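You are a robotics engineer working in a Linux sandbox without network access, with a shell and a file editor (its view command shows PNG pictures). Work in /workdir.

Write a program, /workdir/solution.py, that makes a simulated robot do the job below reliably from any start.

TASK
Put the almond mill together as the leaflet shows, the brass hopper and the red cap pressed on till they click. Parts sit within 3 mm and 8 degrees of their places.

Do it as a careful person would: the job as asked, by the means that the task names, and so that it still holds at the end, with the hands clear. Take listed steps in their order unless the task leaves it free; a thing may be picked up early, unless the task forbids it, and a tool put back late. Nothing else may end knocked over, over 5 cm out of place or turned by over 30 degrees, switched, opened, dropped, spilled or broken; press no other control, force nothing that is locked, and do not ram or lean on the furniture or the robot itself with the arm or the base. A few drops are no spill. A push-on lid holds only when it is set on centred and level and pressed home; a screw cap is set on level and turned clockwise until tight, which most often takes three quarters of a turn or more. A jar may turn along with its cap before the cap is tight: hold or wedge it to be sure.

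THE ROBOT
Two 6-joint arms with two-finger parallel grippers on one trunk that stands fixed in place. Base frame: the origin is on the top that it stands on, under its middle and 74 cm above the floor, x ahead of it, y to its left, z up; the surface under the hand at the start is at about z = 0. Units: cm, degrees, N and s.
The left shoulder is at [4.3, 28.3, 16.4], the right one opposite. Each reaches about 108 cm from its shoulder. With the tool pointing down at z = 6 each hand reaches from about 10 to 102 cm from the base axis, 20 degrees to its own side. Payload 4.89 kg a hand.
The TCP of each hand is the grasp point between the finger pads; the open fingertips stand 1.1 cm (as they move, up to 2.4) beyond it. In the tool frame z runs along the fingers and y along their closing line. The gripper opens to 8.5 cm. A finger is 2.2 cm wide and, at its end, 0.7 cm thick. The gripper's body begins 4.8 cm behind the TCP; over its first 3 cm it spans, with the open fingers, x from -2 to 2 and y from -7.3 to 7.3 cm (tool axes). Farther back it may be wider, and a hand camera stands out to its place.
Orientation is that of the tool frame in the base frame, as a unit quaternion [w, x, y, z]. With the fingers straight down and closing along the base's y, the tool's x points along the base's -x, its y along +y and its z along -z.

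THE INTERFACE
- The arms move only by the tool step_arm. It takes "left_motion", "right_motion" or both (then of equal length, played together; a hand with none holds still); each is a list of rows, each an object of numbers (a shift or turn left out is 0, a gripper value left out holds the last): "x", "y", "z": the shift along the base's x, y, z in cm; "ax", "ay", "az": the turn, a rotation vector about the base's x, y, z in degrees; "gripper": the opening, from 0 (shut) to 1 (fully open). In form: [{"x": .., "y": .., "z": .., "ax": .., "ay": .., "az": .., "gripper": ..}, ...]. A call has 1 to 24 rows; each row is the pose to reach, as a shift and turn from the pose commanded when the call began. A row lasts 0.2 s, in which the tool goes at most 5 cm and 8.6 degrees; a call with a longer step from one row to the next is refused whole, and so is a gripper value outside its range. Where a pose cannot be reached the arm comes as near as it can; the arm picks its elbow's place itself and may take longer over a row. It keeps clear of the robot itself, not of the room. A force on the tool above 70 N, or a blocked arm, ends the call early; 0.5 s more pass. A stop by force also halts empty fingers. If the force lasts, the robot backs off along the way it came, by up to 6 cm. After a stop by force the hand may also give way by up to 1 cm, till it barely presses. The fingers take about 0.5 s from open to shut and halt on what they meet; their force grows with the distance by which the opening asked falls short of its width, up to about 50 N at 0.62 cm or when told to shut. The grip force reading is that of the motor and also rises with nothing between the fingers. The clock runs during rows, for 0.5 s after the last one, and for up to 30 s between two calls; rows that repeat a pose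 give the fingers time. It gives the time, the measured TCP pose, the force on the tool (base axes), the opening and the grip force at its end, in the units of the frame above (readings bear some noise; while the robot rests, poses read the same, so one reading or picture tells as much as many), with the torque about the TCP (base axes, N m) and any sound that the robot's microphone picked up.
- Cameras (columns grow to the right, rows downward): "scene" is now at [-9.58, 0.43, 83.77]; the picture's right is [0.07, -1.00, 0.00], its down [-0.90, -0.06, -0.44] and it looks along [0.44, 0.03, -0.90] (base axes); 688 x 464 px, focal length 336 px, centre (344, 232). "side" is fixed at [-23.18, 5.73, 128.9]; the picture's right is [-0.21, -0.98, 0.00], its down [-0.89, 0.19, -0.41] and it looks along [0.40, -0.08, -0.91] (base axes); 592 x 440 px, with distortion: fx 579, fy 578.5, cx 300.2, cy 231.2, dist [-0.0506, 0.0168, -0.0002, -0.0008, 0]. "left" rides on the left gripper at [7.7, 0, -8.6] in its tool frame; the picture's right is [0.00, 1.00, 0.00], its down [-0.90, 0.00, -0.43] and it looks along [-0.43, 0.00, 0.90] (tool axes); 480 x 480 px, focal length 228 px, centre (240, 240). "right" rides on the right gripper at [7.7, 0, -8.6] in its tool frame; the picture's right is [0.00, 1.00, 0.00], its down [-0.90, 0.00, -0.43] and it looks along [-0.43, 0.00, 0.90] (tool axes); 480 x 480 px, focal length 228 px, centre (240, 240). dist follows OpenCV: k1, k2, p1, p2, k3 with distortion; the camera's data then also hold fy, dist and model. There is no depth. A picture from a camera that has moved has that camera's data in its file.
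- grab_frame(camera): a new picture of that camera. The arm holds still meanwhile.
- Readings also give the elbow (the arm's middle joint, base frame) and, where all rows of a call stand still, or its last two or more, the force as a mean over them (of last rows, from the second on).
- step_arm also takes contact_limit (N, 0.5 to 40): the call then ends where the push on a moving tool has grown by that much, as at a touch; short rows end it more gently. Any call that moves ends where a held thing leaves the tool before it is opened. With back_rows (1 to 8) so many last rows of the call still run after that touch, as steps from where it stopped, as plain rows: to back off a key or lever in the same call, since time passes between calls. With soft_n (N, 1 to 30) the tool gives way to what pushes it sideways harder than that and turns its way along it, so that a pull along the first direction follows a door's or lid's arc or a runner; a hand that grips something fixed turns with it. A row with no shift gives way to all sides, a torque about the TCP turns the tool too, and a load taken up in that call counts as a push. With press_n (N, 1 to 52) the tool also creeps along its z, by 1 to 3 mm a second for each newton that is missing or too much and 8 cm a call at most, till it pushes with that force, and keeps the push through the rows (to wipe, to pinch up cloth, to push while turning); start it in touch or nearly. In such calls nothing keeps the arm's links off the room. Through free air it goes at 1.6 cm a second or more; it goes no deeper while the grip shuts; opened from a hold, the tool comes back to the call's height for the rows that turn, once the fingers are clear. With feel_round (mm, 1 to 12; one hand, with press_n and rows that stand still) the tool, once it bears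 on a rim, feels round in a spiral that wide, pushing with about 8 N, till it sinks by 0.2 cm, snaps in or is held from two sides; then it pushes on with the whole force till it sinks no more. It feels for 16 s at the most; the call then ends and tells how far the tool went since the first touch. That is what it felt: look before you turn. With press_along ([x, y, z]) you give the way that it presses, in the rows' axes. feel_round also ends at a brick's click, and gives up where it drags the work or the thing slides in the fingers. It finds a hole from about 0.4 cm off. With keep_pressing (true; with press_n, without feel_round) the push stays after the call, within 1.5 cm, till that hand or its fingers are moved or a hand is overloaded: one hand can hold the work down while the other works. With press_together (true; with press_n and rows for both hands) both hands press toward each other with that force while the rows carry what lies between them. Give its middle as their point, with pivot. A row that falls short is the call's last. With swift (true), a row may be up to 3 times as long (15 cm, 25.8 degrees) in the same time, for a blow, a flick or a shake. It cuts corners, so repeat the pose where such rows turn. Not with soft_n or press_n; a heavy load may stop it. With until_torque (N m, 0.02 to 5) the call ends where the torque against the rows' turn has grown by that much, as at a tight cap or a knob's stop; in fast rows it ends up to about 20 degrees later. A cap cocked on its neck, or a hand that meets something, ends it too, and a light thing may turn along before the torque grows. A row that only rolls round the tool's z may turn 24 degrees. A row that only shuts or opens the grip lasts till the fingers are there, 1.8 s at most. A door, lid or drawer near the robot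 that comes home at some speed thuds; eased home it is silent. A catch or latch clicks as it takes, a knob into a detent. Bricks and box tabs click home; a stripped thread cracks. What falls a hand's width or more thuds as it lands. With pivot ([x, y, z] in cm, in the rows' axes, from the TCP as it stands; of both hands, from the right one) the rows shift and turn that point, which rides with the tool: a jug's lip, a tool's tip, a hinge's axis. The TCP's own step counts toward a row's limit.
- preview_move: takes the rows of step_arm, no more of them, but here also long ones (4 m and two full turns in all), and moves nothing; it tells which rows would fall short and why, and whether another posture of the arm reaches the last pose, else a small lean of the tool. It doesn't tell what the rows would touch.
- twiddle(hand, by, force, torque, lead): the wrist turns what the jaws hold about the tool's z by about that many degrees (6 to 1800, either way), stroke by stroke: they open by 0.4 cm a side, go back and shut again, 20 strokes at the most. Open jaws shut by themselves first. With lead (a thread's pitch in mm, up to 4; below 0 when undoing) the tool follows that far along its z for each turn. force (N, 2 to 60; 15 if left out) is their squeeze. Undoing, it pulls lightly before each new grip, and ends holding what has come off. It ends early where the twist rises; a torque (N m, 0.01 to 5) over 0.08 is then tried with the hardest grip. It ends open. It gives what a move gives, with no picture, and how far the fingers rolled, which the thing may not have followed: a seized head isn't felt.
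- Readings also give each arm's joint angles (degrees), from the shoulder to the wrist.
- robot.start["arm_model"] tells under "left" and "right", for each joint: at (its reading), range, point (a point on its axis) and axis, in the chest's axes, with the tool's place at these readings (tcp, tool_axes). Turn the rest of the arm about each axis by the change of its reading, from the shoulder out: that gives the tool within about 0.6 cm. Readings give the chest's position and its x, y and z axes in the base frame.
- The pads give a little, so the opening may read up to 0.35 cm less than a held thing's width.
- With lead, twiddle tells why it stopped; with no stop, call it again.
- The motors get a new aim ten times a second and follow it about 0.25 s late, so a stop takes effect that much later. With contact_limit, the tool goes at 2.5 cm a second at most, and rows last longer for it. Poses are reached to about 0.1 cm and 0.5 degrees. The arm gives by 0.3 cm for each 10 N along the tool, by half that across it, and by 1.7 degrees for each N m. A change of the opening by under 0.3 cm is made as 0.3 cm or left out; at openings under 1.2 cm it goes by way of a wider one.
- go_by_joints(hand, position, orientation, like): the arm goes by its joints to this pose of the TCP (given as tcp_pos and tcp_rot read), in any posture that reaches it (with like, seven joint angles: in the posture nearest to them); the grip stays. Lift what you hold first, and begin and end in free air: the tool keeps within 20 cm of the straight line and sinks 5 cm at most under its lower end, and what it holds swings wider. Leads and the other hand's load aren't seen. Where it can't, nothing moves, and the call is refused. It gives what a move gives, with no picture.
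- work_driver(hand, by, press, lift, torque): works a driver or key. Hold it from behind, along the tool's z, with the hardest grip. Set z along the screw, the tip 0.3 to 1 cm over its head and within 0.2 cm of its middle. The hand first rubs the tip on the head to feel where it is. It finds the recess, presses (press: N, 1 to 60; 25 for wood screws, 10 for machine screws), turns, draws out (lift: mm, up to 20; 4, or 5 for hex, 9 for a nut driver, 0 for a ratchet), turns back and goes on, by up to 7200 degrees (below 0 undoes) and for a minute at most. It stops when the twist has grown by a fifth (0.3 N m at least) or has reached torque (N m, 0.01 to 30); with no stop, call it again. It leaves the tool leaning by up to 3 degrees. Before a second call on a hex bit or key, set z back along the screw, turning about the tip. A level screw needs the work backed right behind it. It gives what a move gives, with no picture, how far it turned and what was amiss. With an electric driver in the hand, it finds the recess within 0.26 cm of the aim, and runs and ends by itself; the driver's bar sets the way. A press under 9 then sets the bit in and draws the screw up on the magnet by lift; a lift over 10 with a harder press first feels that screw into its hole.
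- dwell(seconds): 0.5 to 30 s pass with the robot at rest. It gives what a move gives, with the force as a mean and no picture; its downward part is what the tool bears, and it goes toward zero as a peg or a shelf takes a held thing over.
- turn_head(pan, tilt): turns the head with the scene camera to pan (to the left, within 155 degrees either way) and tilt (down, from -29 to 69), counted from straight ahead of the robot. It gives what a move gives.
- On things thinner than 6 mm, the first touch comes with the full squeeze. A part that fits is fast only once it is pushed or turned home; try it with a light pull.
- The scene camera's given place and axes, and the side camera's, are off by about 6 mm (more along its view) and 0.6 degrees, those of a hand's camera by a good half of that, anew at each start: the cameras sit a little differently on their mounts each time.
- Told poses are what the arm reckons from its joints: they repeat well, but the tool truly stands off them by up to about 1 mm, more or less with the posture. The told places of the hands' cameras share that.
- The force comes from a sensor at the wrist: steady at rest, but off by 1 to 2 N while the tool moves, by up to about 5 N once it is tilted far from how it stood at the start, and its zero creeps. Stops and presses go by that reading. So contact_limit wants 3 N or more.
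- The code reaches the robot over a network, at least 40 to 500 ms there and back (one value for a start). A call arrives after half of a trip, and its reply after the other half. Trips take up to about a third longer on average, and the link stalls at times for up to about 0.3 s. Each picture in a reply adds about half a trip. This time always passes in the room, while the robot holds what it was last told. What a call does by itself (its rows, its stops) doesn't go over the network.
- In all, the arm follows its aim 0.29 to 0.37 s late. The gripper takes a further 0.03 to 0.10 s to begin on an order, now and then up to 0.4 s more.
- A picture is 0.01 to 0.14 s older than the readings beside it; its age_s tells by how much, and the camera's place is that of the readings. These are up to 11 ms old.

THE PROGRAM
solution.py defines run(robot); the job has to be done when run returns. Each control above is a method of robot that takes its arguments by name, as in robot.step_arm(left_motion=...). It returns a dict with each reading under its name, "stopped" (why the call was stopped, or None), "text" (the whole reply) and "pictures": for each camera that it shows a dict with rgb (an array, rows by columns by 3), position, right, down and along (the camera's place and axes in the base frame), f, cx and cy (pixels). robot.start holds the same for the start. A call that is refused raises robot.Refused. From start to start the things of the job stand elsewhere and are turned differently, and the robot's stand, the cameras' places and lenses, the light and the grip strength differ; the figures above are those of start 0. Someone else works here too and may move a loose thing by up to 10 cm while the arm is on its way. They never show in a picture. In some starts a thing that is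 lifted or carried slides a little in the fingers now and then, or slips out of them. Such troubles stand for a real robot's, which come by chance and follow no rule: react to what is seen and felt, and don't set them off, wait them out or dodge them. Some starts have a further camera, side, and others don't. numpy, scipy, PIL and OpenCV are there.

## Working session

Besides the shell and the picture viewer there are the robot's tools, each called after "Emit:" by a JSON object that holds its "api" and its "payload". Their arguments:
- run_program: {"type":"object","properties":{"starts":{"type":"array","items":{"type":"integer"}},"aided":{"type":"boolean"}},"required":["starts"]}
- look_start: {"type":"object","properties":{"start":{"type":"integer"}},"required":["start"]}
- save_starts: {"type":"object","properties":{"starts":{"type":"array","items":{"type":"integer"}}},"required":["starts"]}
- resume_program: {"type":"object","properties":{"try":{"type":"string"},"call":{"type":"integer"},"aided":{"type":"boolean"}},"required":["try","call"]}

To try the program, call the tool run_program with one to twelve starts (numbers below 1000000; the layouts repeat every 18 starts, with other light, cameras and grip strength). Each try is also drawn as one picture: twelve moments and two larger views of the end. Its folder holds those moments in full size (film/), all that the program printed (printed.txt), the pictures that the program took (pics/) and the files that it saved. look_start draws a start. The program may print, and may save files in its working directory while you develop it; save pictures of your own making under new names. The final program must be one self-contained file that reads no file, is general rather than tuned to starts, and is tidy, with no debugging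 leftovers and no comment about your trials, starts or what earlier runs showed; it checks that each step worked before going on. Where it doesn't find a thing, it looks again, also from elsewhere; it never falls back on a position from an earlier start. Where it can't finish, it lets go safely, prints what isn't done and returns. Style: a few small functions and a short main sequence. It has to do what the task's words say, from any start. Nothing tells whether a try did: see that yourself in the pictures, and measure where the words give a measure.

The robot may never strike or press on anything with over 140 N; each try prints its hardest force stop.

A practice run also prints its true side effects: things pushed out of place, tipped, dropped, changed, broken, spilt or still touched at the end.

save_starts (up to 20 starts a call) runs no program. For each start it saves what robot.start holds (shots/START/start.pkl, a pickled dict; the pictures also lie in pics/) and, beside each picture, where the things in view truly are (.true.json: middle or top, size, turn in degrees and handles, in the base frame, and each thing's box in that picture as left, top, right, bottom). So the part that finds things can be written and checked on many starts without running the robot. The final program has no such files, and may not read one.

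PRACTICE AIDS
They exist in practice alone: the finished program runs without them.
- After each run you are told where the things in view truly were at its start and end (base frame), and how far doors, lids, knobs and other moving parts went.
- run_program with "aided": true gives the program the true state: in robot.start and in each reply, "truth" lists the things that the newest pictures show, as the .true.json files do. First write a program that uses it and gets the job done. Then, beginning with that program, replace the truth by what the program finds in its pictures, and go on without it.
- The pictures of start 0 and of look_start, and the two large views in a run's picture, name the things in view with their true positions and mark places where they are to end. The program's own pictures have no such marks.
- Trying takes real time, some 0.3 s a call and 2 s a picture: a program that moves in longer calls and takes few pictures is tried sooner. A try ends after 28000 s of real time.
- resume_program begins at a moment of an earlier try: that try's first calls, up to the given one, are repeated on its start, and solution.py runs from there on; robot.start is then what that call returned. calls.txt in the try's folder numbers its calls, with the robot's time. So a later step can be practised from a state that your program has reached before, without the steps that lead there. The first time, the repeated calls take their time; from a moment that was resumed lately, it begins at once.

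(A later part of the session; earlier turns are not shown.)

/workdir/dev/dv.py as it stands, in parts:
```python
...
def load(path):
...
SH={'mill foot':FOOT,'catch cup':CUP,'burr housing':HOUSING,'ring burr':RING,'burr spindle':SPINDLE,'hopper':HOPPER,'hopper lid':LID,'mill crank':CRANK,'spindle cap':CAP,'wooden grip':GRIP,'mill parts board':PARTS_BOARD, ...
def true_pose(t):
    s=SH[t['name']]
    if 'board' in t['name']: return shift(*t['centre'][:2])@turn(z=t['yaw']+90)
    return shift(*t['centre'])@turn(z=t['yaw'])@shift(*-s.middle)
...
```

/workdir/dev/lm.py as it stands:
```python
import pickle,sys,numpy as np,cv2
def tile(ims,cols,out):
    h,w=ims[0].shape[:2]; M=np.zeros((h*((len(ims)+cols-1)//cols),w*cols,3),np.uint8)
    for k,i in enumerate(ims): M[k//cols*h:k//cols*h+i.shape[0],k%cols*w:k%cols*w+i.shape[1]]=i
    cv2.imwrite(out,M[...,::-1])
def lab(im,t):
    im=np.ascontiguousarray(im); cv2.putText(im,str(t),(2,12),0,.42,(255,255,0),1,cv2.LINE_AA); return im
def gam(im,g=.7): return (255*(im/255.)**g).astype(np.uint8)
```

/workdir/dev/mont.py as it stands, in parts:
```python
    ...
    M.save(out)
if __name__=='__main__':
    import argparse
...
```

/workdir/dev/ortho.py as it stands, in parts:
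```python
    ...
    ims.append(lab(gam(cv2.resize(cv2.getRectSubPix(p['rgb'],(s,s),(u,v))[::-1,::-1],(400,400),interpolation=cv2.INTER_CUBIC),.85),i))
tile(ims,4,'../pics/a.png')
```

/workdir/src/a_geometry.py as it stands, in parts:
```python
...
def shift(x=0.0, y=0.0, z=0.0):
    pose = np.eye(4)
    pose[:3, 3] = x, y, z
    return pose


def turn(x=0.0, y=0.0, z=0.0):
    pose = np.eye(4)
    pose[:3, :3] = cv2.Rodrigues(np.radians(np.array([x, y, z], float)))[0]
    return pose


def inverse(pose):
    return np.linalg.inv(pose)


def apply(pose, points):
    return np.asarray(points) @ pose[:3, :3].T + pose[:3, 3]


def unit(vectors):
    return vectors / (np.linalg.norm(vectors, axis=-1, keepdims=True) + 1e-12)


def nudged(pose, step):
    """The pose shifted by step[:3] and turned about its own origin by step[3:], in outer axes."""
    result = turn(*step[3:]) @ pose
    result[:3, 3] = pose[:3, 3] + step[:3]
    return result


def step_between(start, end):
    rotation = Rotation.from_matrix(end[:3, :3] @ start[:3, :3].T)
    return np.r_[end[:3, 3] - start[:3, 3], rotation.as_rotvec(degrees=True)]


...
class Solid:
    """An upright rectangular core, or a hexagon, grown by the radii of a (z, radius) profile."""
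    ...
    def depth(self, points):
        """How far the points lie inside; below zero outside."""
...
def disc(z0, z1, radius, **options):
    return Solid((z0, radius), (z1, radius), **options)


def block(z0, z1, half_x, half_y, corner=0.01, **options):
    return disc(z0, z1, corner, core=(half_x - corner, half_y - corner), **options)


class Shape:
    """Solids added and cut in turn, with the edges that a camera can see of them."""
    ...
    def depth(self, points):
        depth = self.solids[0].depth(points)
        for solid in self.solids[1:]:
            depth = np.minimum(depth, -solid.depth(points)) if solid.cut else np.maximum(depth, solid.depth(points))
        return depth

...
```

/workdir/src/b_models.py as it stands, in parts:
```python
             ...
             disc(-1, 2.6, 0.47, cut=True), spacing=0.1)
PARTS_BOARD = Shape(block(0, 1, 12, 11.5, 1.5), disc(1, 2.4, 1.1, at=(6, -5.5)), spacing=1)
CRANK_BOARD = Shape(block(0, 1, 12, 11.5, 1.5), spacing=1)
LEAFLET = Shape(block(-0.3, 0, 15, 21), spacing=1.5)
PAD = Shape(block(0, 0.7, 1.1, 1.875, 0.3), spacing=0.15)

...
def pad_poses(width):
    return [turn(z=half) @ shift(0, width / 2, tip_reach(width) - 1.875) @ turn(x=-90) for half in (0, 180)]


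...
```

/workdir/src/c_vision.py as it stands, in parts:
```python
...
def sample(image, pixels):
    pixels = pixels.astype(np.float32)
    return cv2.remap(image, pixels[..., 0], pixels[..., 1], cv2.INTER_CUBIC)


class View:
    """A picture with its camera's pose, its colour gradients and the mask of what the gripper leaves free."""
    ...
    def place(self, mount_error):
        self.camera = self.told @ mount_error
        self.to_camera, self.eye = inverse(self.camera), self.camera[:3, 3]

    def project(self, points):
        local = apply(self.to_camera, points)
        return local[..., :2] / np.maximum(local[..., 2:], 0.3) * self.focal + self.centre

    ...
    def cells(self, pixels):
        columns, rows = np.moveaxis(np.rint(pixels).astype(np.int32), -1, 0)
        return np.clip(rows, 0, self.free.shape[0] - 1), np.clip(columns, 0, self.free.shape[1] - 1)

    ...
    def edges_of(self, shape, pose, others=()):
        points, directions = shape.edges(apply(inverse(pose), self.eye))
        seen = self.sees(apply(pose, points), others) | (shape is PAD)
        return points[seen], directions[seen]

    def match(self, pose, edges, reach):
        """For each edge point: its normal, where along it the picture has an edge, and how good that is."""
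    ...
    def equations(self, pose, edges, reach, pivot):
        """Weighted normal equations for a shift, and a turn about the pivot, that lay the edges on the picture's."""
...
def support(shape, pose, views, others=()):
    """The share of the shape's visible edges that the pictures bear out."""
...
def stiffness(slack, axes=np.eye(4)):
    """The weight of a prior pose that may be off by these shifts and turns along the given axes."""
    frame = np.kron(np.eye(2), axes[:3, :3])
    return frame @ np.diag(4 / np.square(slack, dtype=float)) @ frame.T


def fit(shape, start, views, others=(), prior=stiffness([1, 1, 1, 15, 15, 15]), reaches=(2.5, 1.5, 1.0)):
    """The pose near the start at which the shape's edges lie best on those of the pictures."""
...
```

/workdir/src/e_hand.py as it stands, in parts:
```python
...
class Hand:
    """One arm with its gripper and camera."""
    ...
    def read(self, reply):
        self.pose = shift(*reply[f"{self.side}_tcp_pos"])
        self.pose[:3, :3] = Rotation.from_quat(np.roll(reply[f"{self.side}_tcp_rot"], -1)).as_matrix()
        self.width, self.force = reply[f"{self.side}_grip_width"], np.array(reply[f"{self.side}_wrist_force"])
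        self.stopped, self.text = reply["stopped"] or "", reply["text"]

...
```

Emit:
{"api": "run_program", "payload": {"starts": [117,118,119,120,121,122,123,124,125], "aided": true}}

```text
start 117: the program ran to its end; ended at 105 s after 78 calls; force stops 0; side effects: none; picture: runs/008_start117/film.png
truly, at the start (base frame, cm): mill foot middle [31.3, 0.6, 1.4], turned -94.0 degrees; catch cup middle [35.3, 32.6, 3.8], turned -60.0 degrees; burr housing middle [24.4, 35.2, 2.3], turned -122.0 degrees; ring burr middle [30.8, 16.9, 2.1], turned 2.0 degrees; burr spindle middle [39.1, 22.1, 6.6], turned -88.0 degrees; hopper lid middle [27.9, -13.6, 2.0], turned -138.0 degrees; mill crank middle [23.9, -26.2, 2.5], turned 30.0 degrees; wooden grip middle [23.6, -33.2, 2.8], turned 127.0 degrees; hopper middle [42.2, -12.0, 3.7], turned 8.0 degrees; spindle cap middle [23.3, -20.2, 1.8], turned 82.0 degrees; mill leaflet middle [57.1, -1.2, 13.3], turned -91.0 degrees; crank board middle [31.2, -23.5, 1.0], turned -90.0 degrees; mill parts board middle [32.9, 27.3, 1.2], turned -88.0 degrees
truly, at the end (base frame, cm): mill foot middle [31.3, 0.6, 1.4], turned -94.0 degrees; catch cup middle [35.3, 32.6, 3.8], turned -60.0 degrees; burr housing middle [24.4, 35.2, 2.3], turned -122.0 degrees; ring burr middle [30.8, 16.9, 2.1], turned 2.0 degrees; burr spindle middle [39.1, 22.1, 6.6], turned -88.0 degrees; hopper lid middle [27.9, -13.6, 2.0], turned -138.0 degrees; mill crank middle [23.9, -26.2, 2.5], turned 30.0 degrees; wooden grip middle [23.6, -33.2, 2.8], turned 127.0 degrees; hopper middle [42.2, -12.0, 3.7], turned 8.0 degrees; spindle cap middle [23.3, -20.2, 1.8], turned 82.0 degrees; napkin middle [33.6, -53.8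, 3.2], its own corners [[34.8, -46.5, 0.0], [39.9, -54.2, 0.4], [32.7, -61.8, 0.1], [29.3, -54.5, 3.5]], 19% lying open; mill parts board middle [32.9, 27.3, 1.2], turned -88.0 degrees; crank board middle [31.2, -23.5, 1.0], turned -90.0 degrees
real 93.09786653518677

start 118: the program ran to its end; ended at 98 s after 78 calls; force stops 0; side effects: none; picture: runs/008_start118/film.png
truly, at the start (base frame, cm): mill foot middle [41.5, 0.2, 1.4], turned -178.0 degrees; catch cup middle [42.7, 31.4, 3.8], turned -152.0 degrees; burr housing middle [26.6, 23.6, 2.3], turned -165.0 degrees; ring burr middle [35.0, 12.9, 2.1], turned -54.0 degrees; burr spindle middle [41.5, 19.2, 6.6], turned -79.0 degrees; hopper lid middle [37.0, -28.2, 2.0], turned -173.0 degrees; mill crank middle [48.7, -27.7, 2.1], turned 167.0 degrees; wooden grip middle [35.7, -14.9, 2.8], turned -92.0 degrees; hopper middle [44.7, -19.0, 4.1], turned 31.0 degrees; spindle cap middle [37.6, -10.5, 1.8], turned 15.0 degrees; mill leaflet middle [61.8, 1.0, 13.3], turned -89.0 degrees; crank board middle [37.0, -21.5, 1.0], turned -90.0 degrees; mill parts board middle [34.5, 23.4, 1.2], turned -79.0 degrees; napkin middle [38.6, -53.8, 3.2], its own corners [[39.8, -46.5, 0.0], [44.9, -54.2, 0.4], [37.7, -61.8, 0.1], [34.3, -54.5, 3.5]], 19% lying open
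truly, at the end (base frame, cm): mill foot middle [41.5, 0.2, 1.4], turned -178.0 degrees; catch cup middle [42.7, 31.4, 3.8], turned -152.0 degrees; burr housing middle [26.6, 23.6, 2.3], turned -165.0 degrees; ring burr middle [35.0, 12.9, 2.1], turned -54.0 degrees; burr spindle middle [41.5, 19.2, 6.6], turned -79.0 degrees; hopper lid middle [37.0, -28.2, 2.0], turned -173.0 degrees; mill crank middle [48.7, -27.7, 2.1], turned 167.0 degrees; wooden grip middle [35.7, -14.9, 2.8], turned -92.0 degrees; hopper middle [44.7, -19.0, 4.1], turned 31.0 degrees; spindle cap middle [37.6, -10.5, 1.8], turned 15.0 degrees; napkin middle [38.6, -53.8, 3.2], its own corners [[39.8, -46.5, 0.0], [44.9, -54.2, 0.4], [37.7, -61.8, 0.1], [34.3, -54.5, 3.5]], 19% lying open; mill parts board middle [34.5, 23.4, 1.2], turned -79.0 degrees; crank board middle [37.0, -21.5, 1.0], turned -90.0 degrees
real 88.17904663085938

start 119: the program ran to its end; ended at 124 s after 78 calls; force stops 0; side effects: none; picture: runs/008_start119/film.png
truly, at the start (base frame, cm): mill foot middle [32.5, 4.4, 1.4], turned 101.0 degrees; catch cup middle [21.9, 40.7, 3.6], turned -30.0 degrees; burr housing middle [23.3, 30.6, 2.3], turned -157.0 degrees; ring burr middle [30.0, 16.1, 1.7], turned -23.0 degrees; burr spindle middle [38.9, 24.0, 6.6], turned -86.0 degrees; hopper lid middle [21.8, -20.4, 2.0], turned 59.0 degrees; mill crank middle [40.7, -12.9, 2.5], turned -147.0 degrees; wooden grip middle [42.3, -20.6, 2.8], turned -44.0 degrees; hopper middle [32.7, -25.7, 4.1], turned -80.0 degrees; spindle cap middle [15.9, -12.0, 0.8], turned -166.0 degrees; mill parts board middle [32.5, 29.0, 1.2], turned -86.0 degrees; mill leaflet middle [57.6, 2.5, 13.3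], turned -92.0 degrees; crank board middle [32.2, -18.0, 1.0], turned -82.0 degrees
truly, at the end (base frame, cm): mill foot middle [32.5, 4.4, 1.4], turned 101.0 degrees; catch cup middle [21.9, 40.7, 3.6], turned -30.0 degrees; burr housing middle [23.3, 30.6, 2.3], turned -157.0 degrees; ring burr middle [30.0, 16.1, 1.7], turned -23.0 degrees; burr spindle middle [38.9, 24.0, 6.6], turned -86.0 degrees; hopper lid middle [21.8, -20.4, 2.0], turned 59.0 degrees; mill crank middle [40.7, -12.9, 2.5], turned -147.0 degrees; wooden grip middle [42.3, -20.6, 2.8], turned -44.0 degrees; hopper middle [32.7, -25.7, 4.1], turned -80.0 degrees; spindle cap middle [15.9, -12.0, 0.8], turned -166.0 degrees; napkin middle [33.6, -48.8, 3.2], its own corners [[34.8, -41.5, 0.0], [39.9, -49.2, 0.4], [32.7, -56.8, 0.1], [29.3, -49.5, 3.5]], 19% lying open; mill parts board middle [32.5, 29.0, 1.2], turned -86.0 degrees; crank board middle [32.2, -18.0, 1.0], turned -82.0 degrees
real 105.29919242858887

start 120: the program ran to its end; ended at 106 s after 78 calls; force stops 0; side effects: none; picture: runs/008_start120/film.png
truly, at the start (base frame, cm): mill foot middle [39.5, -5.1, 1.4], turned 13.0 degrees; catch cup middle [26.7, 30.3, 3.8], turned -75.0 degrees; burr housing middle [26.0, 20.1, 2.3], turned -22.0 degrees; ring burr middle [34.7, 8.0, 1.8], turned 92.0 degrees; burr spindle middle [42.7, 17.1, 6.6], turned -76.0 degrees; hopper lid middle [24.2, -29.9, 1.7], turned -100.0 degrees; mill crank middle [24.9, -16.2, 2.1], turned -79.0 degrees; wooden grip middle [31.3, -36.6, 2.8], turned -66.0 degrees; hopper middle [44.7, -31.1, 4.1], turned -61.0 degrees; spindle cap middle [35.4, -20.5, 1.8], turned 168.0 degrees; mill leaflet middle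 [61.4, -5.9, 13.3], turned -90.0 degrees; crank board middle [37.0, -26.5, 1.0], turned -90.0 degrees; napkin middle [38.6, -58.8, 3.2], its own corners [[39.8, -51.5, 0.0], [44.9, -59.2, 0.4], [37.7, -66.8, 0.1], [34.3, -59.5, 3.5]], 19% lying open; mill parts board middle [35.6, 21.0, 1.2], turned -76.0 degrees
truly, at the end (base frame, cm): mill foot middle [39.5, -5.1, 1.4], turned 13.0 degrees; catch cup middle [26.7, 30.3, 3.8], turned -75.0 degrees; burr housing middle [26.0, 20.1, 2.3], turned -22.0 degrees; ring burr middle [34.7, 8.0, 1.8], turned 92.0 degrees; burr spindle middle [42.7, 17.1, 6.6], turned -76.0 degrees; hopper lid middle [24.2, -29.9, 1.7], turned -100.0 degrees; mill crank middle [24.9, -16.2, 2.1], turned -79.0 degrees; wooden grip middle [31.3, -36.6, 2.8], turned -66.0 degrees; hopper middle [44.7, -31.1, 4.1], turned -61.0 degrees; spindle cap middle [35.4, -20.5, 1.8], turned 168.0 degrees; crank board middle [37.0, -26.5, 1.0], turned -90.0 degrees; napkin middle [38.6, -58.8, 3.2], its own corners [[39.8, -51.5, 0.0], [44.9, -59.2, 0.4], [37.7, -66.8, 0.1], [34.3, -59.5, 3.5]], 19% lying open; mill parts board middle [35.6, 21.0, 1.2], turned -76.0 degrees; mill leaflet middle [61.4, -5.9, 13.3], turned -90.0 degrees
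real 92.91883373260498

start 121: the program ran to its end; ended at 97 s after 78 calls; force stops 0; side effects: none; picture: runs/008_start121/film.png
truly, at the start (base frame, cm): mill foot middle [32.8, 4.9, 1.4], turned -93.0 degrees; catch cup middle [32.5, 17.1, 3.8], turned -81.0 degrees; burr housing middle [18.7, 20.4, 2.0], turned -35.0 degrees; ring burr middle [42.8, 16.9, 1.8], turned 48.0 degrees; burr spindle middle [38.0, 23.0, 6.6], turned -90.0 degrees; hopper lid middle [28.6, -17.1, 2.0], turned 176.0 degrees; mill crank middle [26.8, -27.8, 2.2], turned -75.0 degrees; wooden grip middle [17.4, -15.6, 1.2], turned -136.0 degrees; hopper middle [39.2, -7.3, 4.1], turned -179.0 degrees; spindle cap middle [32.1, -3.8, 0.9], turned 180.0 degrees; mill leaflet middle [57.0, 6.0, 13.3], turned -90.0 degrees; mill parts board middle [32.0, 28.5, 1.2], turned -90.0 degrees; crank board middle [32.0, -16.5, 1.0], turned -90.0 degrees
truly, at the end (base frame, cm): mill foot middle [32.8, 4.9, 1.4], turned -93.0 degrees; catch cup middle [32.5, 17.1, 3.8], turned -81.0 degrees; burr housing middle [18.7, 20.4, 2.0], turned -35.0 degrees; ring burr middle [42.8, 16.9, 1.8], turned 48.0 degrees; burr spindle middle [38.0, 23.0, 6.6], turned -90.0 degrees; hopper lid middle [28.6, -17.1, 2.0], turned 176.0 degrees; mill crank middle [26.8, -27.8, 2.2], turned -75.0 degrees; wooden grip middle [17.4, -15.6, 1.2], turned -136.0 degrees; hopper middle [39.2, -7.3, 4.1], turned -179.0 degrees; spindle cap middle [32.1, -3.8, 0.9], turned 180.0 degrees; napkin middle [33.6, -48.8, 3.2], its own corners [[34.8, -41.5, 0.0], [39.9, -49.1, 0.4], [32.7, -56.8, 0.1], [29.4, -49.5, 3.5]], 19% lying open; mill parts board middle [32.0, 28.5, 1.2], turned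 -90.0 degrees; crank board middle [32.0, -16.5, 1.0], turned -90.0 degrees; mill leaflet middle [57.0, 6.0, 13.3], turned -90.0 degrees
real 88.13051390647888

start 122: the program ran to its end; ended at 105 s after 78 calls; force stops 0; side effects: none; picture: runs/008_start122/film.png
truly, at the start (base frame, cm): mill foot middle [28.8, -0.1, 1.4], turned 18.0 degrees; catch cup middle [18.5, 12.8, 3.4], turned 112.0 degrees; burr housing middle [31.0, 22.6, 2.3], turned 135.0 degrees; ring burr middle [40.3, 33.7, 2.1], turned 96.0 degrees; burr spindle middle [38.0, 18.0, 6.6], turned -90.0 degrees; hopper lid middle [36.6, -33.9, 2.0], turned -57.0 degrees; mill crank middle [18.9, -27.0, 2.2], turned 110.0 degrees; wooden grip middle [36.5, -26.5, 2.8], turned 82.0 degrees; hopper middle [42.2, -15.2, 4.1], turned 76.0 degrees; spindle cap middle [44.3, -31.0, 0.8], turned 76.0 degrees; mill leaflet middle [57.5, 0.5, 13.3], turned -91.0 degrees; crank board middle [31.4, -22.5, 1.0], turned -91.0 degrees; mill parts board middle [32.0, 23.5, 1.2], turned -90.0 degrees; napkin middle [33.6, -53.8, 3.2], its own corners [[34.8, -46.5, 0.0], [39.9, -54.2, 0.4], [32.7, -61.8, 0.1], [29.3, -54.5, 3.5]], 19% lying open
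truly, at the end (base frame, cm): mill foot middle [28.8, -0.1, 1.4], turned 18.0 degrees; catch cup middle [18.5, 12.8, 3.4], turned 112.0 degrees; burr housing middle [31.0, 22.6, 2.3], turned 135.0 degrees; ring burr middle [40.3, 33.7, 2.1], turned 96.0 degrees; burr spindle middle [38.0, 18.0, 6.6], turned -90.0 degrees; hopper lid middle [36.6, -33.9, 2.0], turned -57.0 degrees; mill crank middle [18.9, -27.0, 2.2], turned 110.0 degrees; wooden grip middle [36.5, -26.5, 2.8], turned 82.0 degrees; hopper middle [42.2, -15.2, 4.1], turned 76.0 degrees; spindle cap middle [44.3, -31.0, 0.8], turned 76.0 degrees; napkin middle [33.6, -53.8, 3.2], its own corners [[34.8, -46.5, 0.0], [39.9, -54.2, 0.4], [32.7, -61.8, 0.1], [29.3, -54.5, 3.5]], 19% lying open; mill parts board middle [32.0, 23.5, 1.2], turned -90.0 degrees; crank board middle [31.4, -22.5, 1.0], turned -91.0 degrees
real 94.28474831581116

start 123: the program ran to its end; ended at 96 s after 78 calls; force stops 0; side effects: none; picture: runs/008_start123/film.png
truly, at the start (base frame, cm): mill foot middle [37.0, -11.1, 1.4], turned -93.0 degrees; catch cup middle [32.6, 20.6, 3.8], turned -110.0 degrees; burr housing middle [27.9, 11.2, 2.3], turned 70.0 degrees; ring burr middle [27.2, 2.2, 1.7], turned 7.0 degrees; burr spindle middle [36.5, 10.1, 6.6], turned -87.0 degrees; hopper lid middle [21.8, -23.5, 2.0], turned -153.0 degrees; mill crank middle [23.5, -35.0, 2.5], turned 59.0 degrees; wooden grip middle [47.9, -41.4, 1.2], turned -93.0 degrees; hopper middle [40.3, -23.0, 4.1], turned 151.0 degrees; spindle cap middle [33.3, -38.3, 1.8], turned 22.0 degrees; mill leaflet middle [57.1, -12.6, 13.3], turned -93.0 degrees; napkin middle [33.6, -63.8, 3.2], its own corners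 [[34.8, -56.5, 0.0], [39.9, -64.1, 0.4], [32.7, -71.8, 0.1], [29.4, -64.5, 3.5]], 19% lying open; crank board middle [31.7, -31.7, 1.0], turned -89.0 degrees; mill parts board middle [30.2, 15.2, 1.2], turned -87.0 degrees
truly, at the end (base frame, cm): mill foot middle [37.0, -11.1, 1.4], turned -93.0 degrees; catch cup middle [32.6, 20.6, 3.8], turned -110.0 degrees; burr housing middle [27.9, 11.2, 2.3], turned 70.0 degrees; ring burr middle [27.2, 2.2, 1.7], turned 7.0 degrees; burr spindle middle [36.5, 10.1, 6.6], turned -87.0 degrees; hopper lid middle [21.8, -23.5, 2.0], turned -153.0 degrees; mill crank middle [23.5, -35.0, 2.5], turned 59.0 degrees; wooden grip middle [47.9, -41.4, 1.2], turned -93.0 degrees; hopper middle [40.3, -23.0, 4.1], turned 151.0 degrees; spindle cap middle [33.3, -38.3, 1.8], turned 22.0 degrees; crank board middle [31.7, -31.7, 1.0], turned -89.0 degrees; mill leaflet middle [57.1, -12.6, 13.3], turned -93.0 degrees; napkin middle [33.6, -63.8, 3.2], its own corners [[34.8, -56.5, 0.0], [39.9, -64.1, 0.4], [32.7, -71.8, 0.1], [29.4, -64.5, 3.5]], 19% lying open; mill parts board middle [30.2, 15.2, 1.2], turned -87.0 degrees
real 88.56505966186523

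start 124: the program ran to its end; ended at 85 s after 78 calls; force stops 0; side effects: none; picture: runs/008_start124/film.png
truly, at the start (base frame, cm): mill foot middle [37.9, 5.7, 1.4], turned 2.0 degrees; catch cup middle [41.7, 38.1, 3.8], turned 123.0 degrees; burr housing middle [26.0, 18.3, 2.3], turned -154.0 degrees; ring burr middle [38.6, 16.0, 1.8], turned -142.0 degrees; burr spindle middle [38.0, 23.0, 6.6], turned -90.0 degrees; hopper lid middle [22.5, -10.8, 2.0], turned 123.0 degrees; mill crank middle [19.9, -24.1, 2.2], turned -134.0 degrees; wooden grip middle [30.2, -26.6, 2.8], turned -4.0 degrees; hopper middle [42.0, -12.5, 4.1], turned -94.0 degrees; spindle cap middle [31.1, -20.2, 1.8], turned -24.0 degrees; mill leaflet middle [56.9, 7.0, 13.3], turned -89.0 degrees; crank board middle [31.9, -16.7, 1.0], turned -89.0 degrees; mill parts board middle [32.0, 28.5, 1.2], turned -90.0 degrees
truly, at the end (base frame, cm): mill foot middle [37.9, 5.7, 1.4], turned 2.0 degrees; catch cup middle [41.7, 38.1, 3.8], turned 123.0 degrees; burr housing middle [26.0, 18.3, 2.3], turned -154.0 degrees; ring burr middle [38.6, 16.0, 1.8], turned -142.0 degrees; burr spindle middle [38.0, 23.0, 6.6], turned -90.0 degrees; hopper lid middle [22.5, -10.8, 2.0], turned 123.0 degrees; mill crank middle [19.9, -24.1, 2.2], turned -134.0 degrees; wooden grip middle [30.2, -26.6, 2.8], turned -4.0 degrees; hopper middle [42.0, -12.5, 4.1], turned -94.0 degrees; spindle cap middle [31.1, -20.2, 1.8], turned -24.0 degrees; napkin middle [33.6, -48.8, 3.2], its own corners [[34.8, -41.5, 0.0], [39.9, -49.2, 0.4], [32.7, -56.8, 0.1], [29.3, -49.5, 3.5]], 19% lying open; mill parts board middle [32.0, 28.5, 1.2], turned -90.0 degrees; crank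 board middle [31.9, -16.7, 1.0], turned -89.0 degrees; mill leaflet middle [56.9, 7.0, 13.3], turned -89.0 degrees
real 79.82453298568726

start 125: the program ran to its end; ended at 85 s after 78 calls; force stops 0; side effects: none; picture: runs/008_start125/film.png
truly, at the start (base frame, cm): mill foot middle [41.8, 1.6, 1.4], turned -87.0 degrees; catch cup middle [38.2, 29.1, 3.8], turned -141.0 degrees; burr housing middle [27.0, 33.1, 2.3], turned -4.0 degrees; ring burr middle [24.9, 24.6, 2.1], turned -96.0 degrees; burr spindle middle [39.5, 18.8, 6.6], turned -96.0 degrees; hopper lid middle [35.4, -25.2, 2.0], turned -66.0 degrees; mill crank middle [26.5, -34.0, 2.1], turned 82.0 degrees; wooden grip middle [16.2, -23.5, 1.2], turned -54.0 degrees; hopper middle [45.5, -10.1, 3.8], turned 54.0 degrees; spindle cap middle [41.9, -33.6, 1.8], turned 145.0 degrees; mill leaflet middle [63.0, 0.4, 13.3], turned -91.0 degrees; mill parts board middle [34.1, 24.8, 1.2], turned -96.0 degrees; crank board middle [37.1, -23.2, 1.0], turned -83.0 degrees
truly, at the end (base frame, cm): mill foot middle [41.8, 1.6, 1.4], turned -87.0 degrees; catch cup middle [38.2, 29.1, 3.8], turned -141.0 degrees; burr housing middle [27.0, 33.1, 2.3], turned -4.0 degrees; ring burr middle [24.9, 24.6, 2.1], turned -96.0 degrees; burr spindle middle [39.5, 18.8, 6.6], turned -96.0 degrees; hopper lid middle [35.4, -25.2, 2.0], turned -66.0 degrees; mill crank middle [26.5, -34.0, 2.1], turned 82.0 degrees; wooden grip middle [16.2, -23.5, 1.2], turned -54.0 degrees; hopper middle [45.5, -10.1, 3.8], turned 54.0 degrees; spindle cap middle [41.9, -33.6, 1.8], turned 145.0 degrees; napkin middle [38.6, -53.8, 3.2], its own corners [[39.8, -46.5, 0.0], [44.9, -54.2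, 0.4], [37.7, -61.8, 0.1], [34.3, -54.5, 3.5]], 19% lying open; mill parts board middle [34.1, 24.8, 1.2], turned -96.0 degrees; crank board middle [37.1, -23.2, 1.0], turned -83.0 degrees
real 80.45355534553528
```

```bash
cd /workdir/src; python3 - <<'E'
s=open('b_models.py').read()
a=s.index('FOOT ='); b=s.index('PARTS_BOARD')
s=s[:a]+'''FOOT = Shape(block(0, 1.2, 6, 6, 1.5), block(1.2, 2.7, 5.35, 5.35, 1.4), block(1.2, 2.7, 3, 3, cut=True), spacing=0.6)
CUP = Shape(block(0, 5.5, 2.9, 2.9, 0.3), block(0.3, 5.5, 2.6, 2.6, cut=True), spacing=0.4, clear=True)
HOUSING = Shape(block(0, 0.8, 2.5, 2.5, 0.3), block(0.8, 1.3, 2.9, 2.9, 0.5), disc(1.3, 2.5, 2.5),
                disc(1.3, 2.5, 1.95, hexagon=True, cut=True), disc(0, 1.3, 1.7, cut=True),
                block(0, 1.3, 1.8, 0.3), disc(0, 1.3, 0.92), disc(0, 1.3, 0.6, cut=True))
RING = Shape(disc(0, 2.2, 1.85, hexagon=True), disc(0, 2.2, 1.38, cut=True), spacing=0.2)
SPINDLE = Shape(disc(0, 8.8, 0.5), Solid((1.2, 1.2), (3.2, 0.7)), block(8.8, 10, 0.38, 0.38),
                disc(10, 10.8, 0.3), spacing=0.2)
HOPPER = Shape(disc(0, 6.2, 2.85), disc(0, 2.3, 2.6, cut=True),
               Solid((2.3, 1.45), (2.6, 1.45), (3.8, 2.6), (6.2, 2.6), cut=True))
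LID = Shape(disc(0, 0.6, 2.5), Solid((0.6, 2.85), (0.9, 2.85), (1.15, 1.1)), disc(1.15, 2, 1.1),
            disc(0, 0.6, 2.2, cut=True), disc(0.6, 2, 0.6, cut=True), spacing=0.25)
CRANK = Shape(disc(0, 1.2, 1), block(0.7, 1.1, 3.6, 0.6, at=(3.6, 0)), disc(0.7, 1.1, 0.9, at=(7.2, 0)),
              disc(1.1, 3.6, 0.38, at=(7.2, 0)), block(0, 1.2, 0.45, 0.45, cut=True), spacing=0.25)
CAP = Shape(Solid((0, 0.9), (1.3, 0.9), (1.5, 0.7)), disc(0, 1, 0.37, cut=True), spacing=0.12)
GRIP = Shape(Solid((0, 0.8), (1.4, 1.25), (2.6, 1.3), (3.1, 1.18), (3.35, 0.93), (3.52, 0.55), (3.6, 0.01)),
             disc(0, 2.6, 0.47, cut=True), spacing=0.1)
'''+s[b:]
open('b_models.py','w').write(s)
E
cd ../dev; cat >> dv.py <<'E'
from e_hand import *
import glob
class Run:
    def __init__(s,key):
        s.path=sorted(glob.glob(f'/workdir/runs/*{key}/log.pkl' if isinstance(key,str) else f'/workdir/runs/*_start{key}/log.pkl'))[-1]
        s.L=pickle.load(open(s.path,'rb')); s.start=s.L[0]['start']; s.hands={k:Hand(s,k) for k in('left','right')}; s.T={}
        for l in s.L[:0:-1]: s.T.update({t['name']:t for t in l['truth'] or []})
    def V(s,i):
        l=s.L[i]; h=s.hands.get(l['side']); p=dict(l['pic']); p['rgb']=cv2.imdecode(np.frombuffer(p['rgb'],np.uint8),1)
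        if h: h.width=l['w']
        v=View(p,h); v.i=i; return v
    def ids(s,side=None,*tags): return [i for i,l in enumerate(s.L) if i and side in(None,l['side']) and (not tags or l['tag'] in tags)]
def bundle(hand,views,bodies,reaches=(6,4,2.5,1.5,1,1),extra=None):
    """bodies: list of [shape,pose,prior]"""
    starts=[b[1] for b in bodies]; n=6+6*len(bodies)
    for reach in reaches:
        E=[[v.edges_of(b[0],b[1]) for b in bodies] for v in views]
        for it in range(3):
            M=np.zeros((n,n)); r=np.zeros(n); mount=hand.told_mount@hand.mount_error
            M[:6,:6]=stiffness([.5]*3+[.5]*3); r[:6]=M[:6,:6]@step_between(mount,hand.told_mount)
            for k,b in enumerate(bodies):
                sl=slice(6+6*k,12+6*k); M[sl,sl]+=b[2]; r[sl]+=b[2]@step_between(b[1],starts[k])
                for v,e in zip(views,E):
                    H,g=v.equations(b[1],e[k],reach,v.eye); J=np.zeros((6,n)); J[:,:6]=-np.kron(np.eye(2),v.tool[:3,:3])
                    A=np.eye(6); A[:3,3:]=np.radians(np.cross(np.eye(3),v.eye-b[1][:3,3])).T; J[:,sl]=A
                    M+=J.T@H@J; r+=J.T@g
            x=np.linalg.solve(M,r); hand.mount_error=inverse(hand.told_mount)@nudged(mount,x[:6])
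            for k,b in enumerate(bodies): b[1]=nudged(b[1],x[6+6*k:12+6*k])
            for v in views: v.place(hand.mount_error)
    return np.sqrt(np.diag(np.linalg.inv(M)))[:6]
E
cat > cal1.py <<'E'
from dv import *
from multiprocessing import Pool
def job(s):
    R=Run(s); out={}
    for side,h in R.hands.items():
        V=[R.V(i) for i in R.ids(side)]
        B=[[SH[n],true_pose(R.T[n]),stiffness([.2,.2,.02,.05,.05,2])] for n in('mill foot','mill parts board','crank board')]
        B[0][1][2,3]=0
        sd=bundle(h,V,B); out[side]=(h.mount_error,[b[1] for b in B])
        if s<112: print(s,side,step_between(h.told_mount,h.told_mount@h.mount_error),(h.told_mount@h.mount_error)[:3,3],sd,step_between(true_pose(R.T['mill foot']),B[0][1]),[round(support(b[0],b[1],V),2) for b in B])
    return s,out
cv2.setNumThreads(1)
pickle.dump(dict(Pool(2).map(job,range(108,126))),open('cal1.pkl','wb'))
E
export OMP_NUM_THREADS=1; time python3 cal1.py | sed 's/np.float64//g'
python3 - <<'E'
from dv import *
C=pickle.load(open('cal1.pkl','rb'))
def rect(v,T,xr,yr,s):
    X,Y=np.meshgrid(np.arange(xr[0],xr[1],1/s),np.arange(yr[1],yr[0],-1/s)); uv=v.project(apply(T,np.dstack([X,Y,0*X])))
    return sample(v.rgb,uv),v.free[v.cells(uv)]
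def grid(im,xr,yr,s,d=.5):
    im=np.ascontiguousarray(im)
    for x in np.arange(np.ceil(xr[0]),xr[1],d):
        for y in np.arange(np.ceil(yr[0]),yr[1],d): cv2.circle(im,(round((x-xr[0])*s),round((yr[1]-y)*s)),1,(0,255,0) if x%(2*d)==0 and y%(2*d)==0 else (0,120,255),-1)
    for x in np.arange(np.ceil(xr[0]),xr[1],2*d): cv2.putText(im,'%g'%x,(round((x-xr[0])*s)-4,im.shape[0]-3),0,.4,(255,255,0))
    for y in np.arange(np.ceil(yr[0]),yr[1],2*d): cv2.putText(im,'%g'%y,(2,round((yr[1]-y)*s)+4),0,.4,(255,255,0))
    return im
A=[[],[],[],[]]
for s in C:
    R=Run(s)
    for side,h in R.hands.items():
        h.mount_error=C[s][side][0]; v=R.V(R.ids(side)[1])
        T=np.eye(4); T[:3,:3]=np.c_[[0,1,0],[0,0,1],[1,0,0]]; T[0,3]=1.1
        A[0].append(rect(v,v.tool@T,(2,8),(-3,3),80)[0])
        A[3].append(rect(v,v.tool@shift(z=-6.4)@turn(z=-90),(-4,4),(-1,7),60)[0])
        k=1 if side=='left' else 2; A[k].append(rect(v,C[s][side][1][k]@shift(z=1.4),(-14,14),(-14,14),480/28)[0][:480,:480])
M=[np.median(a,0).astype(np.uint8) for a in A]
tile([grid(gam(M[0],.5),(2,8),(-3,3),80),grid(M[1],(-14,14),(-14,14),480/28,1),grid(M[2],(-14,14),(-14,14),480/28,1),grid(gam(M[3],.5),(-4,4),(-1,7),60)],4,'../pics/a.png')
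E
```

```text
111 left [ 0.05  0.13  0.34 -0.07 -0.44  0.06] [ 7.64  0.16 -8.31] [0.02 0.01 0.01 0.02 0.02 0.02] [-0.01 -0.02 -0.05  0.04  0.02 -0.33] [(0.65), (0.81), (0.91)]
111 right [-0.11 -0.16 -0.1  -0.09 -0.08  0.11] [ 7.63 -0.19 -8.6 ] [0.02 0.01 0.01 0.02 0.03 0.02] [-0.08 -0.02 -0.06 -0.03  0.02 -0.06] [(0.56), (0.75), (0.82)]
108 left [ 0.04  0.08  0.39  0.13 -0.13 -0.14] [ 7.74  0.19 -8.26] [0.01 0.01 0.01 0.02 0.02 0.02] [-0.03  0.09 -0.06  0.02  0.02 -0.07] [(0.65), (0.78), (0.79)]
108 right [-0.03  0.09  0.54  0.23 -0.05 -0.35] [ 7.64  0.04 -7.98] [0.01 0.01 0.01 0.02 0.02 0.02] [ 0.05 -0.04 -0.05 -0.04  0.01  0.09] [(0.65), (0.74), (0.8)]
109 left [-0.34 -0.25 -0.16 -0.28 -0.06 -0.08] [ 7.41 -0.35 -8.86] [0.02 0.01 0.01 0.02 0.03 0.02] [-0.07 -0.06 -0.06  0.03  0.02 -0.04] [(0.61), (0.74), (0.79)]
109 right [-0.08 -0.05 -0.32  0.3   0.43 -0.09] [ 7.52 -0.   -8.75] [0.01 0.01 0.01 0.02 0.02 0.02] [ 0.13  0.12 -0.05 -0.04  0.04  0.01] [(0.61), (0.78), (0.74)]
110 left [-0.34 -0.02  0.34  0.09  0.05 -0.08] [ 7.28 -0.08 -8.35] [0.02 0.01 0.01 0.02 0.03 0.02] [ 0.17 -0.14 -0.05  0.03  0.02 -0.24] [(0.63), (0.81), (0.65)]
110 right [ 0.11 -0.44 -0.67  0.02 -0.    0.16] [ 7.81 -0.33 -9.12] [0.01 0.01 0.01 0.02 0.02 0.02] [ 0.08  0.1  -0.06 -0.05  0.03 -0.08] [(0.61), (0.79), (0.73)]
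real	0m10.928s
user	0m20.499s
sys	0m0.741s
```

View /workdir/pics/a.png

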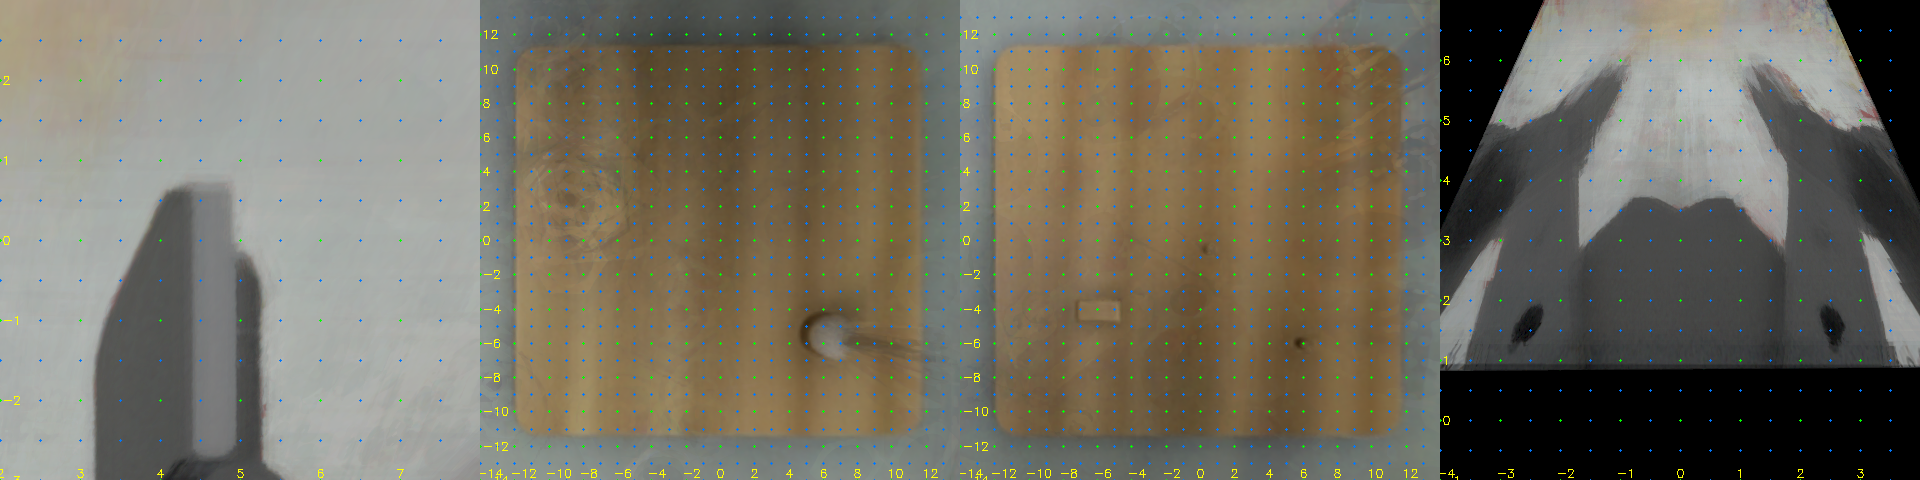

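```bash
cd /workdir/dev; sed -i 's/PAD = Shape(block(0, 0.7, 1.1, 1.875, 0.3)/PAD = Shape(block(0, 0.68, 1.1, 1.875, 0.5)/' ../src/b_models.py; cat > dims.py <<'E'
from dv import *
def groups(shape,P,T):
    g=np.full(len(P),-1); N=np.zeros((len(P),3)); names={}
    for si,s in enumerate(shape.solids):
        zz=np.clip(P[:,2],s.profile[0,0],s.profile[-1,0]); pr=s.profile.copy(); t=Solid((-99,pr[0,1]),*pr,(99,pr[-1,1]),core=s.core,at=s.at,hexagon=s.hexagon)
        on=(abs(t.depth(P))<.012)&(abs(zz-P[:,2])<1e-6)
        n=-unit(np.stack([t.depth(P+[1e-3,0,0])-t.depth(P),t.depth(P+[0,1e-3,0])-t.depth(P),0*zz],1))
        for k,(z,r) in enumerate(s.profile):
            m=on&(abs(P[:,2]-z)<1e-6)&(g<0); g[m]=si*100+k*2; N[m]=n[m]; names[si*100+k*2]=f's{si} z{z} r{r+s.core[1]:.2f}'
            if k+1<len(pr):
                m=on&(P[:,2]>z+1e-6)&(P[:,2]<pr[k+1,0]-1e-6)&(g<0); g[m]=si*100+k*2+1; N[m]=n[m]; names[si*100+k*2+1]=f's{si} wall{z} r{r+s.core[1]:.2f}'
    return g,N,names
class Acc:
    def __init__(s): s.D={}; s.names={}
    def add(s,shape,pose,v,others=()):
        e=v.edges_of(shape,pose,others)
        if not len(e[0]): return
        g,N,nm=groups(shape,*e); s.names.update(nm)
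        n,f,q=v.match(pose,e,1.5); P=apply(pose,e[0]); px=v.project(P)
        J=np.stack([((v.project(P+.01*d)-px)*n).sum(1)/.01 for d in (N@pose[:3,:3].T,pose[:3,2])],1)
        for k in set(g): s.D.setdefault(k,[]).append(np.c_[J,f-(px*n).sum(1),q][g==k])
    def report(s,title):
        print(title)
        for k in sorted(s.D):
            D=np.vstack(s.D[k]); w=D[:,3]
            if k<0 or len(D)<30: continue
            x=np.zeros(2)
            for it in range(10):
                ww=w/(1+((D[:,2]-D[:,:2]@x)/.5)**2); M=(D[:,:2].T*ww)@D[:,:2]; M[1,1]+=1e9*(k%2)+.002*M[0,0]+1e-6; x=np.linalg.solve(M,(D[:,:2].T*ww)@D[:,2])
            print(f'   {s.names[k]:22} n{len(D):6} q{w.mean():.2f} dr {x[0]:+.3f} dz {x[1]:+.3f}')
if __name__=='__main__':
    C=pickle.load(open('cal1.pkl','rb')); names=[n for n in SH if any(a in n for a in sys.argv[1:])]; A={n:Acc() for n in names}; pads=[]
    for s in C:
        R=Run(s)
        for side,h in R.hands.items():
            h.mount_error=C[s][side][0]
            if 'pad' in sys.argv:
                V=[R.V(i) for i in R.ids(side)[:3]]; o=[]
                for v in V: v.told=h.told_mount; v.place(h.mount_error)
                for p in pad_poses(v.width): o+=list(step_between(p,fit(PAD,p,V,prior=stiffness([.3,.3,.001,.01,.01,.01])))[:2])
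                pads.append(o)
            for n in names:
                t=R.T[n]; I=R.ids(side,'foot' if n=='mill foot' else 'survey' if 'board' in n else n)
                if t['tilt'] or not I: continue
                V=[R.V(i) for i in I]; p=true_pose(t); p[2,3]=t['foot_top_z'][0]
                p=fit(SH[n],p,V,prior=stiffness([.3,.3,.005,.05,.05,3]))
                for v in V: A[n].add(SH[n],p,v)
    if pads: print(np.mean(pads,0).round(3),np.std(pads,0).round(3))
    for n in names: A[n].report(n)
E
export OMP_NUM_THREADS=1; python3 dims.py pad foot cup burr hopper crank cap grip
```

```text
[-0.04  0.03 -0.04 -0.05] [0.08 0.09 0.07 0.08]
mill foot
   s0 z0.0 r6.00          n   606 q0.93 dr -0.031 dz +0.081
   s0 wall0.0 r6.00       n   209 q0.94 dr +0.010 dz +0.000
   s0 z1.2 r6.00          n  4903 q0.94 dr +0.019 dz -0.114
   s1 z1.2 r5.35          n   592 q0.37 dr -0.155 dz +0.005
   s1 wall1.2 r5.35       n   316 q0.25 dr -0.174 dz -0.000
   s1 z2.7 r5.35          n  4824 q0.61 dr -0.072 dz -0.043
   s2 z1.2 r3.00          n  2255 q0.68 dr +0.025 dz -0.043
   s2 z2.7 r3.00          n  2880 q0.86 dr -0.033 dz -0.003
catch cup
   s0 z0.0 r2.90          n  1368 q0.53 dr -0.051 dz -0.008
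   s0 wall0.0 r2.90       n   924 q0.62 dr -0.044 dz +0.000
   s0 z5.5 r2.90          n  1368 q0.71 dr +0.004 dz +0.022
   s1 z0.3 r2.60          n  1248 q0.44 dr +0.021 dz +0.175
   s1 z5.5 r2.60          n  1248 q0.51 dr -0.001 dz +0.028
burr housing
   s1 z0.8 r2.90          n   868 q0.80 dr -0.036 dz +0.265
   s1 wall0.8 r2.90       n   136 q0.84 dr -0.030 dz +0.000
   s1 z1.3 r2.90          n  1941 q0.92 dr -0.008 dz -0.011
   s2 z1.3 r2.50          n   631 q0.80 dr +0.029 dz +0.292
   s2 wall1.3 r2.50       n   303 q0.72 dr -0.067 dz -0.000
   s2 z2.5 r2.50          n  1456 q0.78 dr -0.020 dz +0.046
   s3 z1.3 r1.95          n   715 q0.71 dr -0.004 dz +0.001
   s3 z2.5 r1.95          n  1260 q0.76 dr -0.032 dz +0.010
   s4 z0.0 r1.70          n   434 q0.51 dr +0.053 dz -0.163
   s4 z1.3 r1.70          n   836 q0.83 dr +0.003 dz +0.003
   s5 z0.0 r0.30          n   128 q0.28 dr -0.015 dz -0.070
   s5 z1.3 r0.30          n   353 q0.79 dr +0.002 dz +0.016
   s6 z0.0 r0.92          n   200 q0.43 dr +0.053 dz -0.092
   s6 wall0.0 r0.92       n   228 q0.71 dr -0.007 dz +0.000
   s6 z1.3 r0.92          n   420 q0.91 dr +0.016 dz +0.055
   s7 z0.0 r0.60          n   138 q0.31 dr -0.035 dz -0.043
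   s7 z1.3 r0.60          n   336 q0.90 dr -0.024 dz +0.026
ring burr
   s0 z0.0 r1.85          n   519 q0.68 dr -0.008 dz +0.094
   s0 wall0.0 r1.85       n   550 q0.60 dr -0.027 dz +0.000
   s0 z2.2 r1.85          n  1152 q0.92 dr -0.000 dz +0.036
   s1 z0.0 r1.38          n   361 q0.49 dr +0.018 dz +0.117
   s1 z2.2 r1.38          n   774 q0.95 dr +0.003 dz +0.047
burr spindle
   s0 wall0.0 r0.50       n  2548 q0.57 dr -0.022 dz +0.000
   s0 z8.8 r0.50          n   382 q0.74 dr +0.010 dz +0.089
   s1 z1.2 r1.20          n  1045 q0.79 dr -0.009 dz +0.077
   s1 wall1.2 r1.20       n  1231 q0.61 dr +0.053 dz -0.000
   s1 z3.2 r0.70          n   581 q0.56 dr +0.012 dz +0.006
   s2 z8.8 r0.38          n   245 q0.49 dr -0.032 dz -0.214
   s2 wall8.8 r0.38       n   510 q0.58 dr -0.042 dz +0.000
   s2 z10.0 r0.38         n   425 q0.46 dr -0.023 dz +0.066
   s3 z10.0 r0.30         n   190 q0.44 dr -0.017 dz -0.107
   s3 wall10.0 r0.30      n   363 q0.65 dr +0.017 dz -0.000
   s3 z10.8 r0.30         n   324 q0.58 dr -0.003 dz -0.096
hopper
   s0 z0.0 r2.85          n   699 q0.76 dr -0.026 dz +0.167
   s0 wall0.0 r2.85       n  1450 q0.65 dr -0.029 dz -0.000
   s0 z6.2 r2.85          n  1680 q0.80 dr -0.027 dz -0.007
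   s2 z2.3 r1.45          n   531 q0.86 dr -0.003 dz -0.015
   s2 z2.6 r1.45          n   822 q0.73 dr -0.007 dz -0.263
   s2 z3.8 r2.60          n   841 q0.65 dr -0.002 dz -0.018
   s2 z6.2 r2.60          n  1512 q0.82 dr -0.001 dz -0.081
hopper lid
   s1 z0.6 r2.85          n   746 q0.89 dr +0.003 dz +0.198
   s1 wall0.6 r2.85       n    62 q0.93 dr +0.001 dz +0.000
   s1 z0.9 r2.85          n  1728 q0.93 dr +0.013 dz -0.015
   s1 z1.15 r1.10         n   672 q0.74 dr +0.015 dz +0.025
   s2 wall1.15 r1.10      n   186 q0.51 dr +0.034 dz -0.000
   s2 z2.0 r1.10          n   672 q0.59 dr -0.040 dz -0.012
   s4 z0.6 r0.60          n   141 q0.45 dr -0.037 dz +0.107
   s4 z2.0 r0.60          n   360 q0.76 dr -0.014 dz +0.037
mill crank
   s0 z0.0 r1.00          n    95 q0.44 dr -0.072 dz -0.170
   s0 wall0.0 r1.00       n   114 q0.64 dr -0.027 dz +0.000
   s0 z1.2 r1.00          n   250 q0.58 dr -0.003 dz -0.056
   s1 z0.7 r0.60          n   241 q0.74 dr +0.007 dz +0.343
   s1 z1.1 r0.60          n   458 q0.81 dr -0.004 dz -0.027
   s2 z0.7 r0.90          n    90 q0.75 dr -0.013 dz +0.247
   s2 wall0.7 r0.90       n    46 q0.86 dr +0.007 dz +0.000
   s2 z1.1 r0.90          n   152 q0.87 dr +0.015 dz +0.061
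   s3 z1.1 r0.38          n    57 q0.62 dr -0.027 dz +0.026
   s3 wall1.1 r0.38       n   230 q0.67 dr -0.002 dz +0.000
   s3 z3.6 r0.38          n   100 q0.59 dr -0.058 dz -0.002
   s4 z0.0 r0.45          n    52 q0.38 dr +0.071 dz -0.364
   s4 z1.2 r0.45          n   140 q0.60 dr -0.062 dz +0.004
spindle cap
   s0 z0.0 r0.90          n   683 q0.73 dr -0.065 dz +0.018
   s0 wall0.0 r0.90       n   790 q0.83 dr -0.036 dz +0.000
   s0 z1.3 r0.90          n  1316 q0.75 dr -0.016 dz -0.147
   s0 z1.5 r0.70          n  1036 q0.71 dr +0.037 dz +0.072
wooden grip
   s0 z0.0 r0.80          n   154 q0.77 dr +0.022 dz +0.130
   s0 wall0.0 r0.80       n  1059 q0.78 dr +0.002 dz +0.000
   s0 wall1.4 r1.25       n   875 q0.75 dr -0.012 dz +0.000
   s0 wall2.6 r1.30       n   439 q0.86 dr +0.026 dz +0.000
crank board
   s0 z0.0 r11.50         n  1502 q0.84 dr -0.026 dz +0.043
   s0 wall0.0 r11.50      n   140 q0.73 dr +0.000 dz +0.000
   s0 z1.0 r11.50         n  6181 q0.82 dr +0.004 dz -0.048
```

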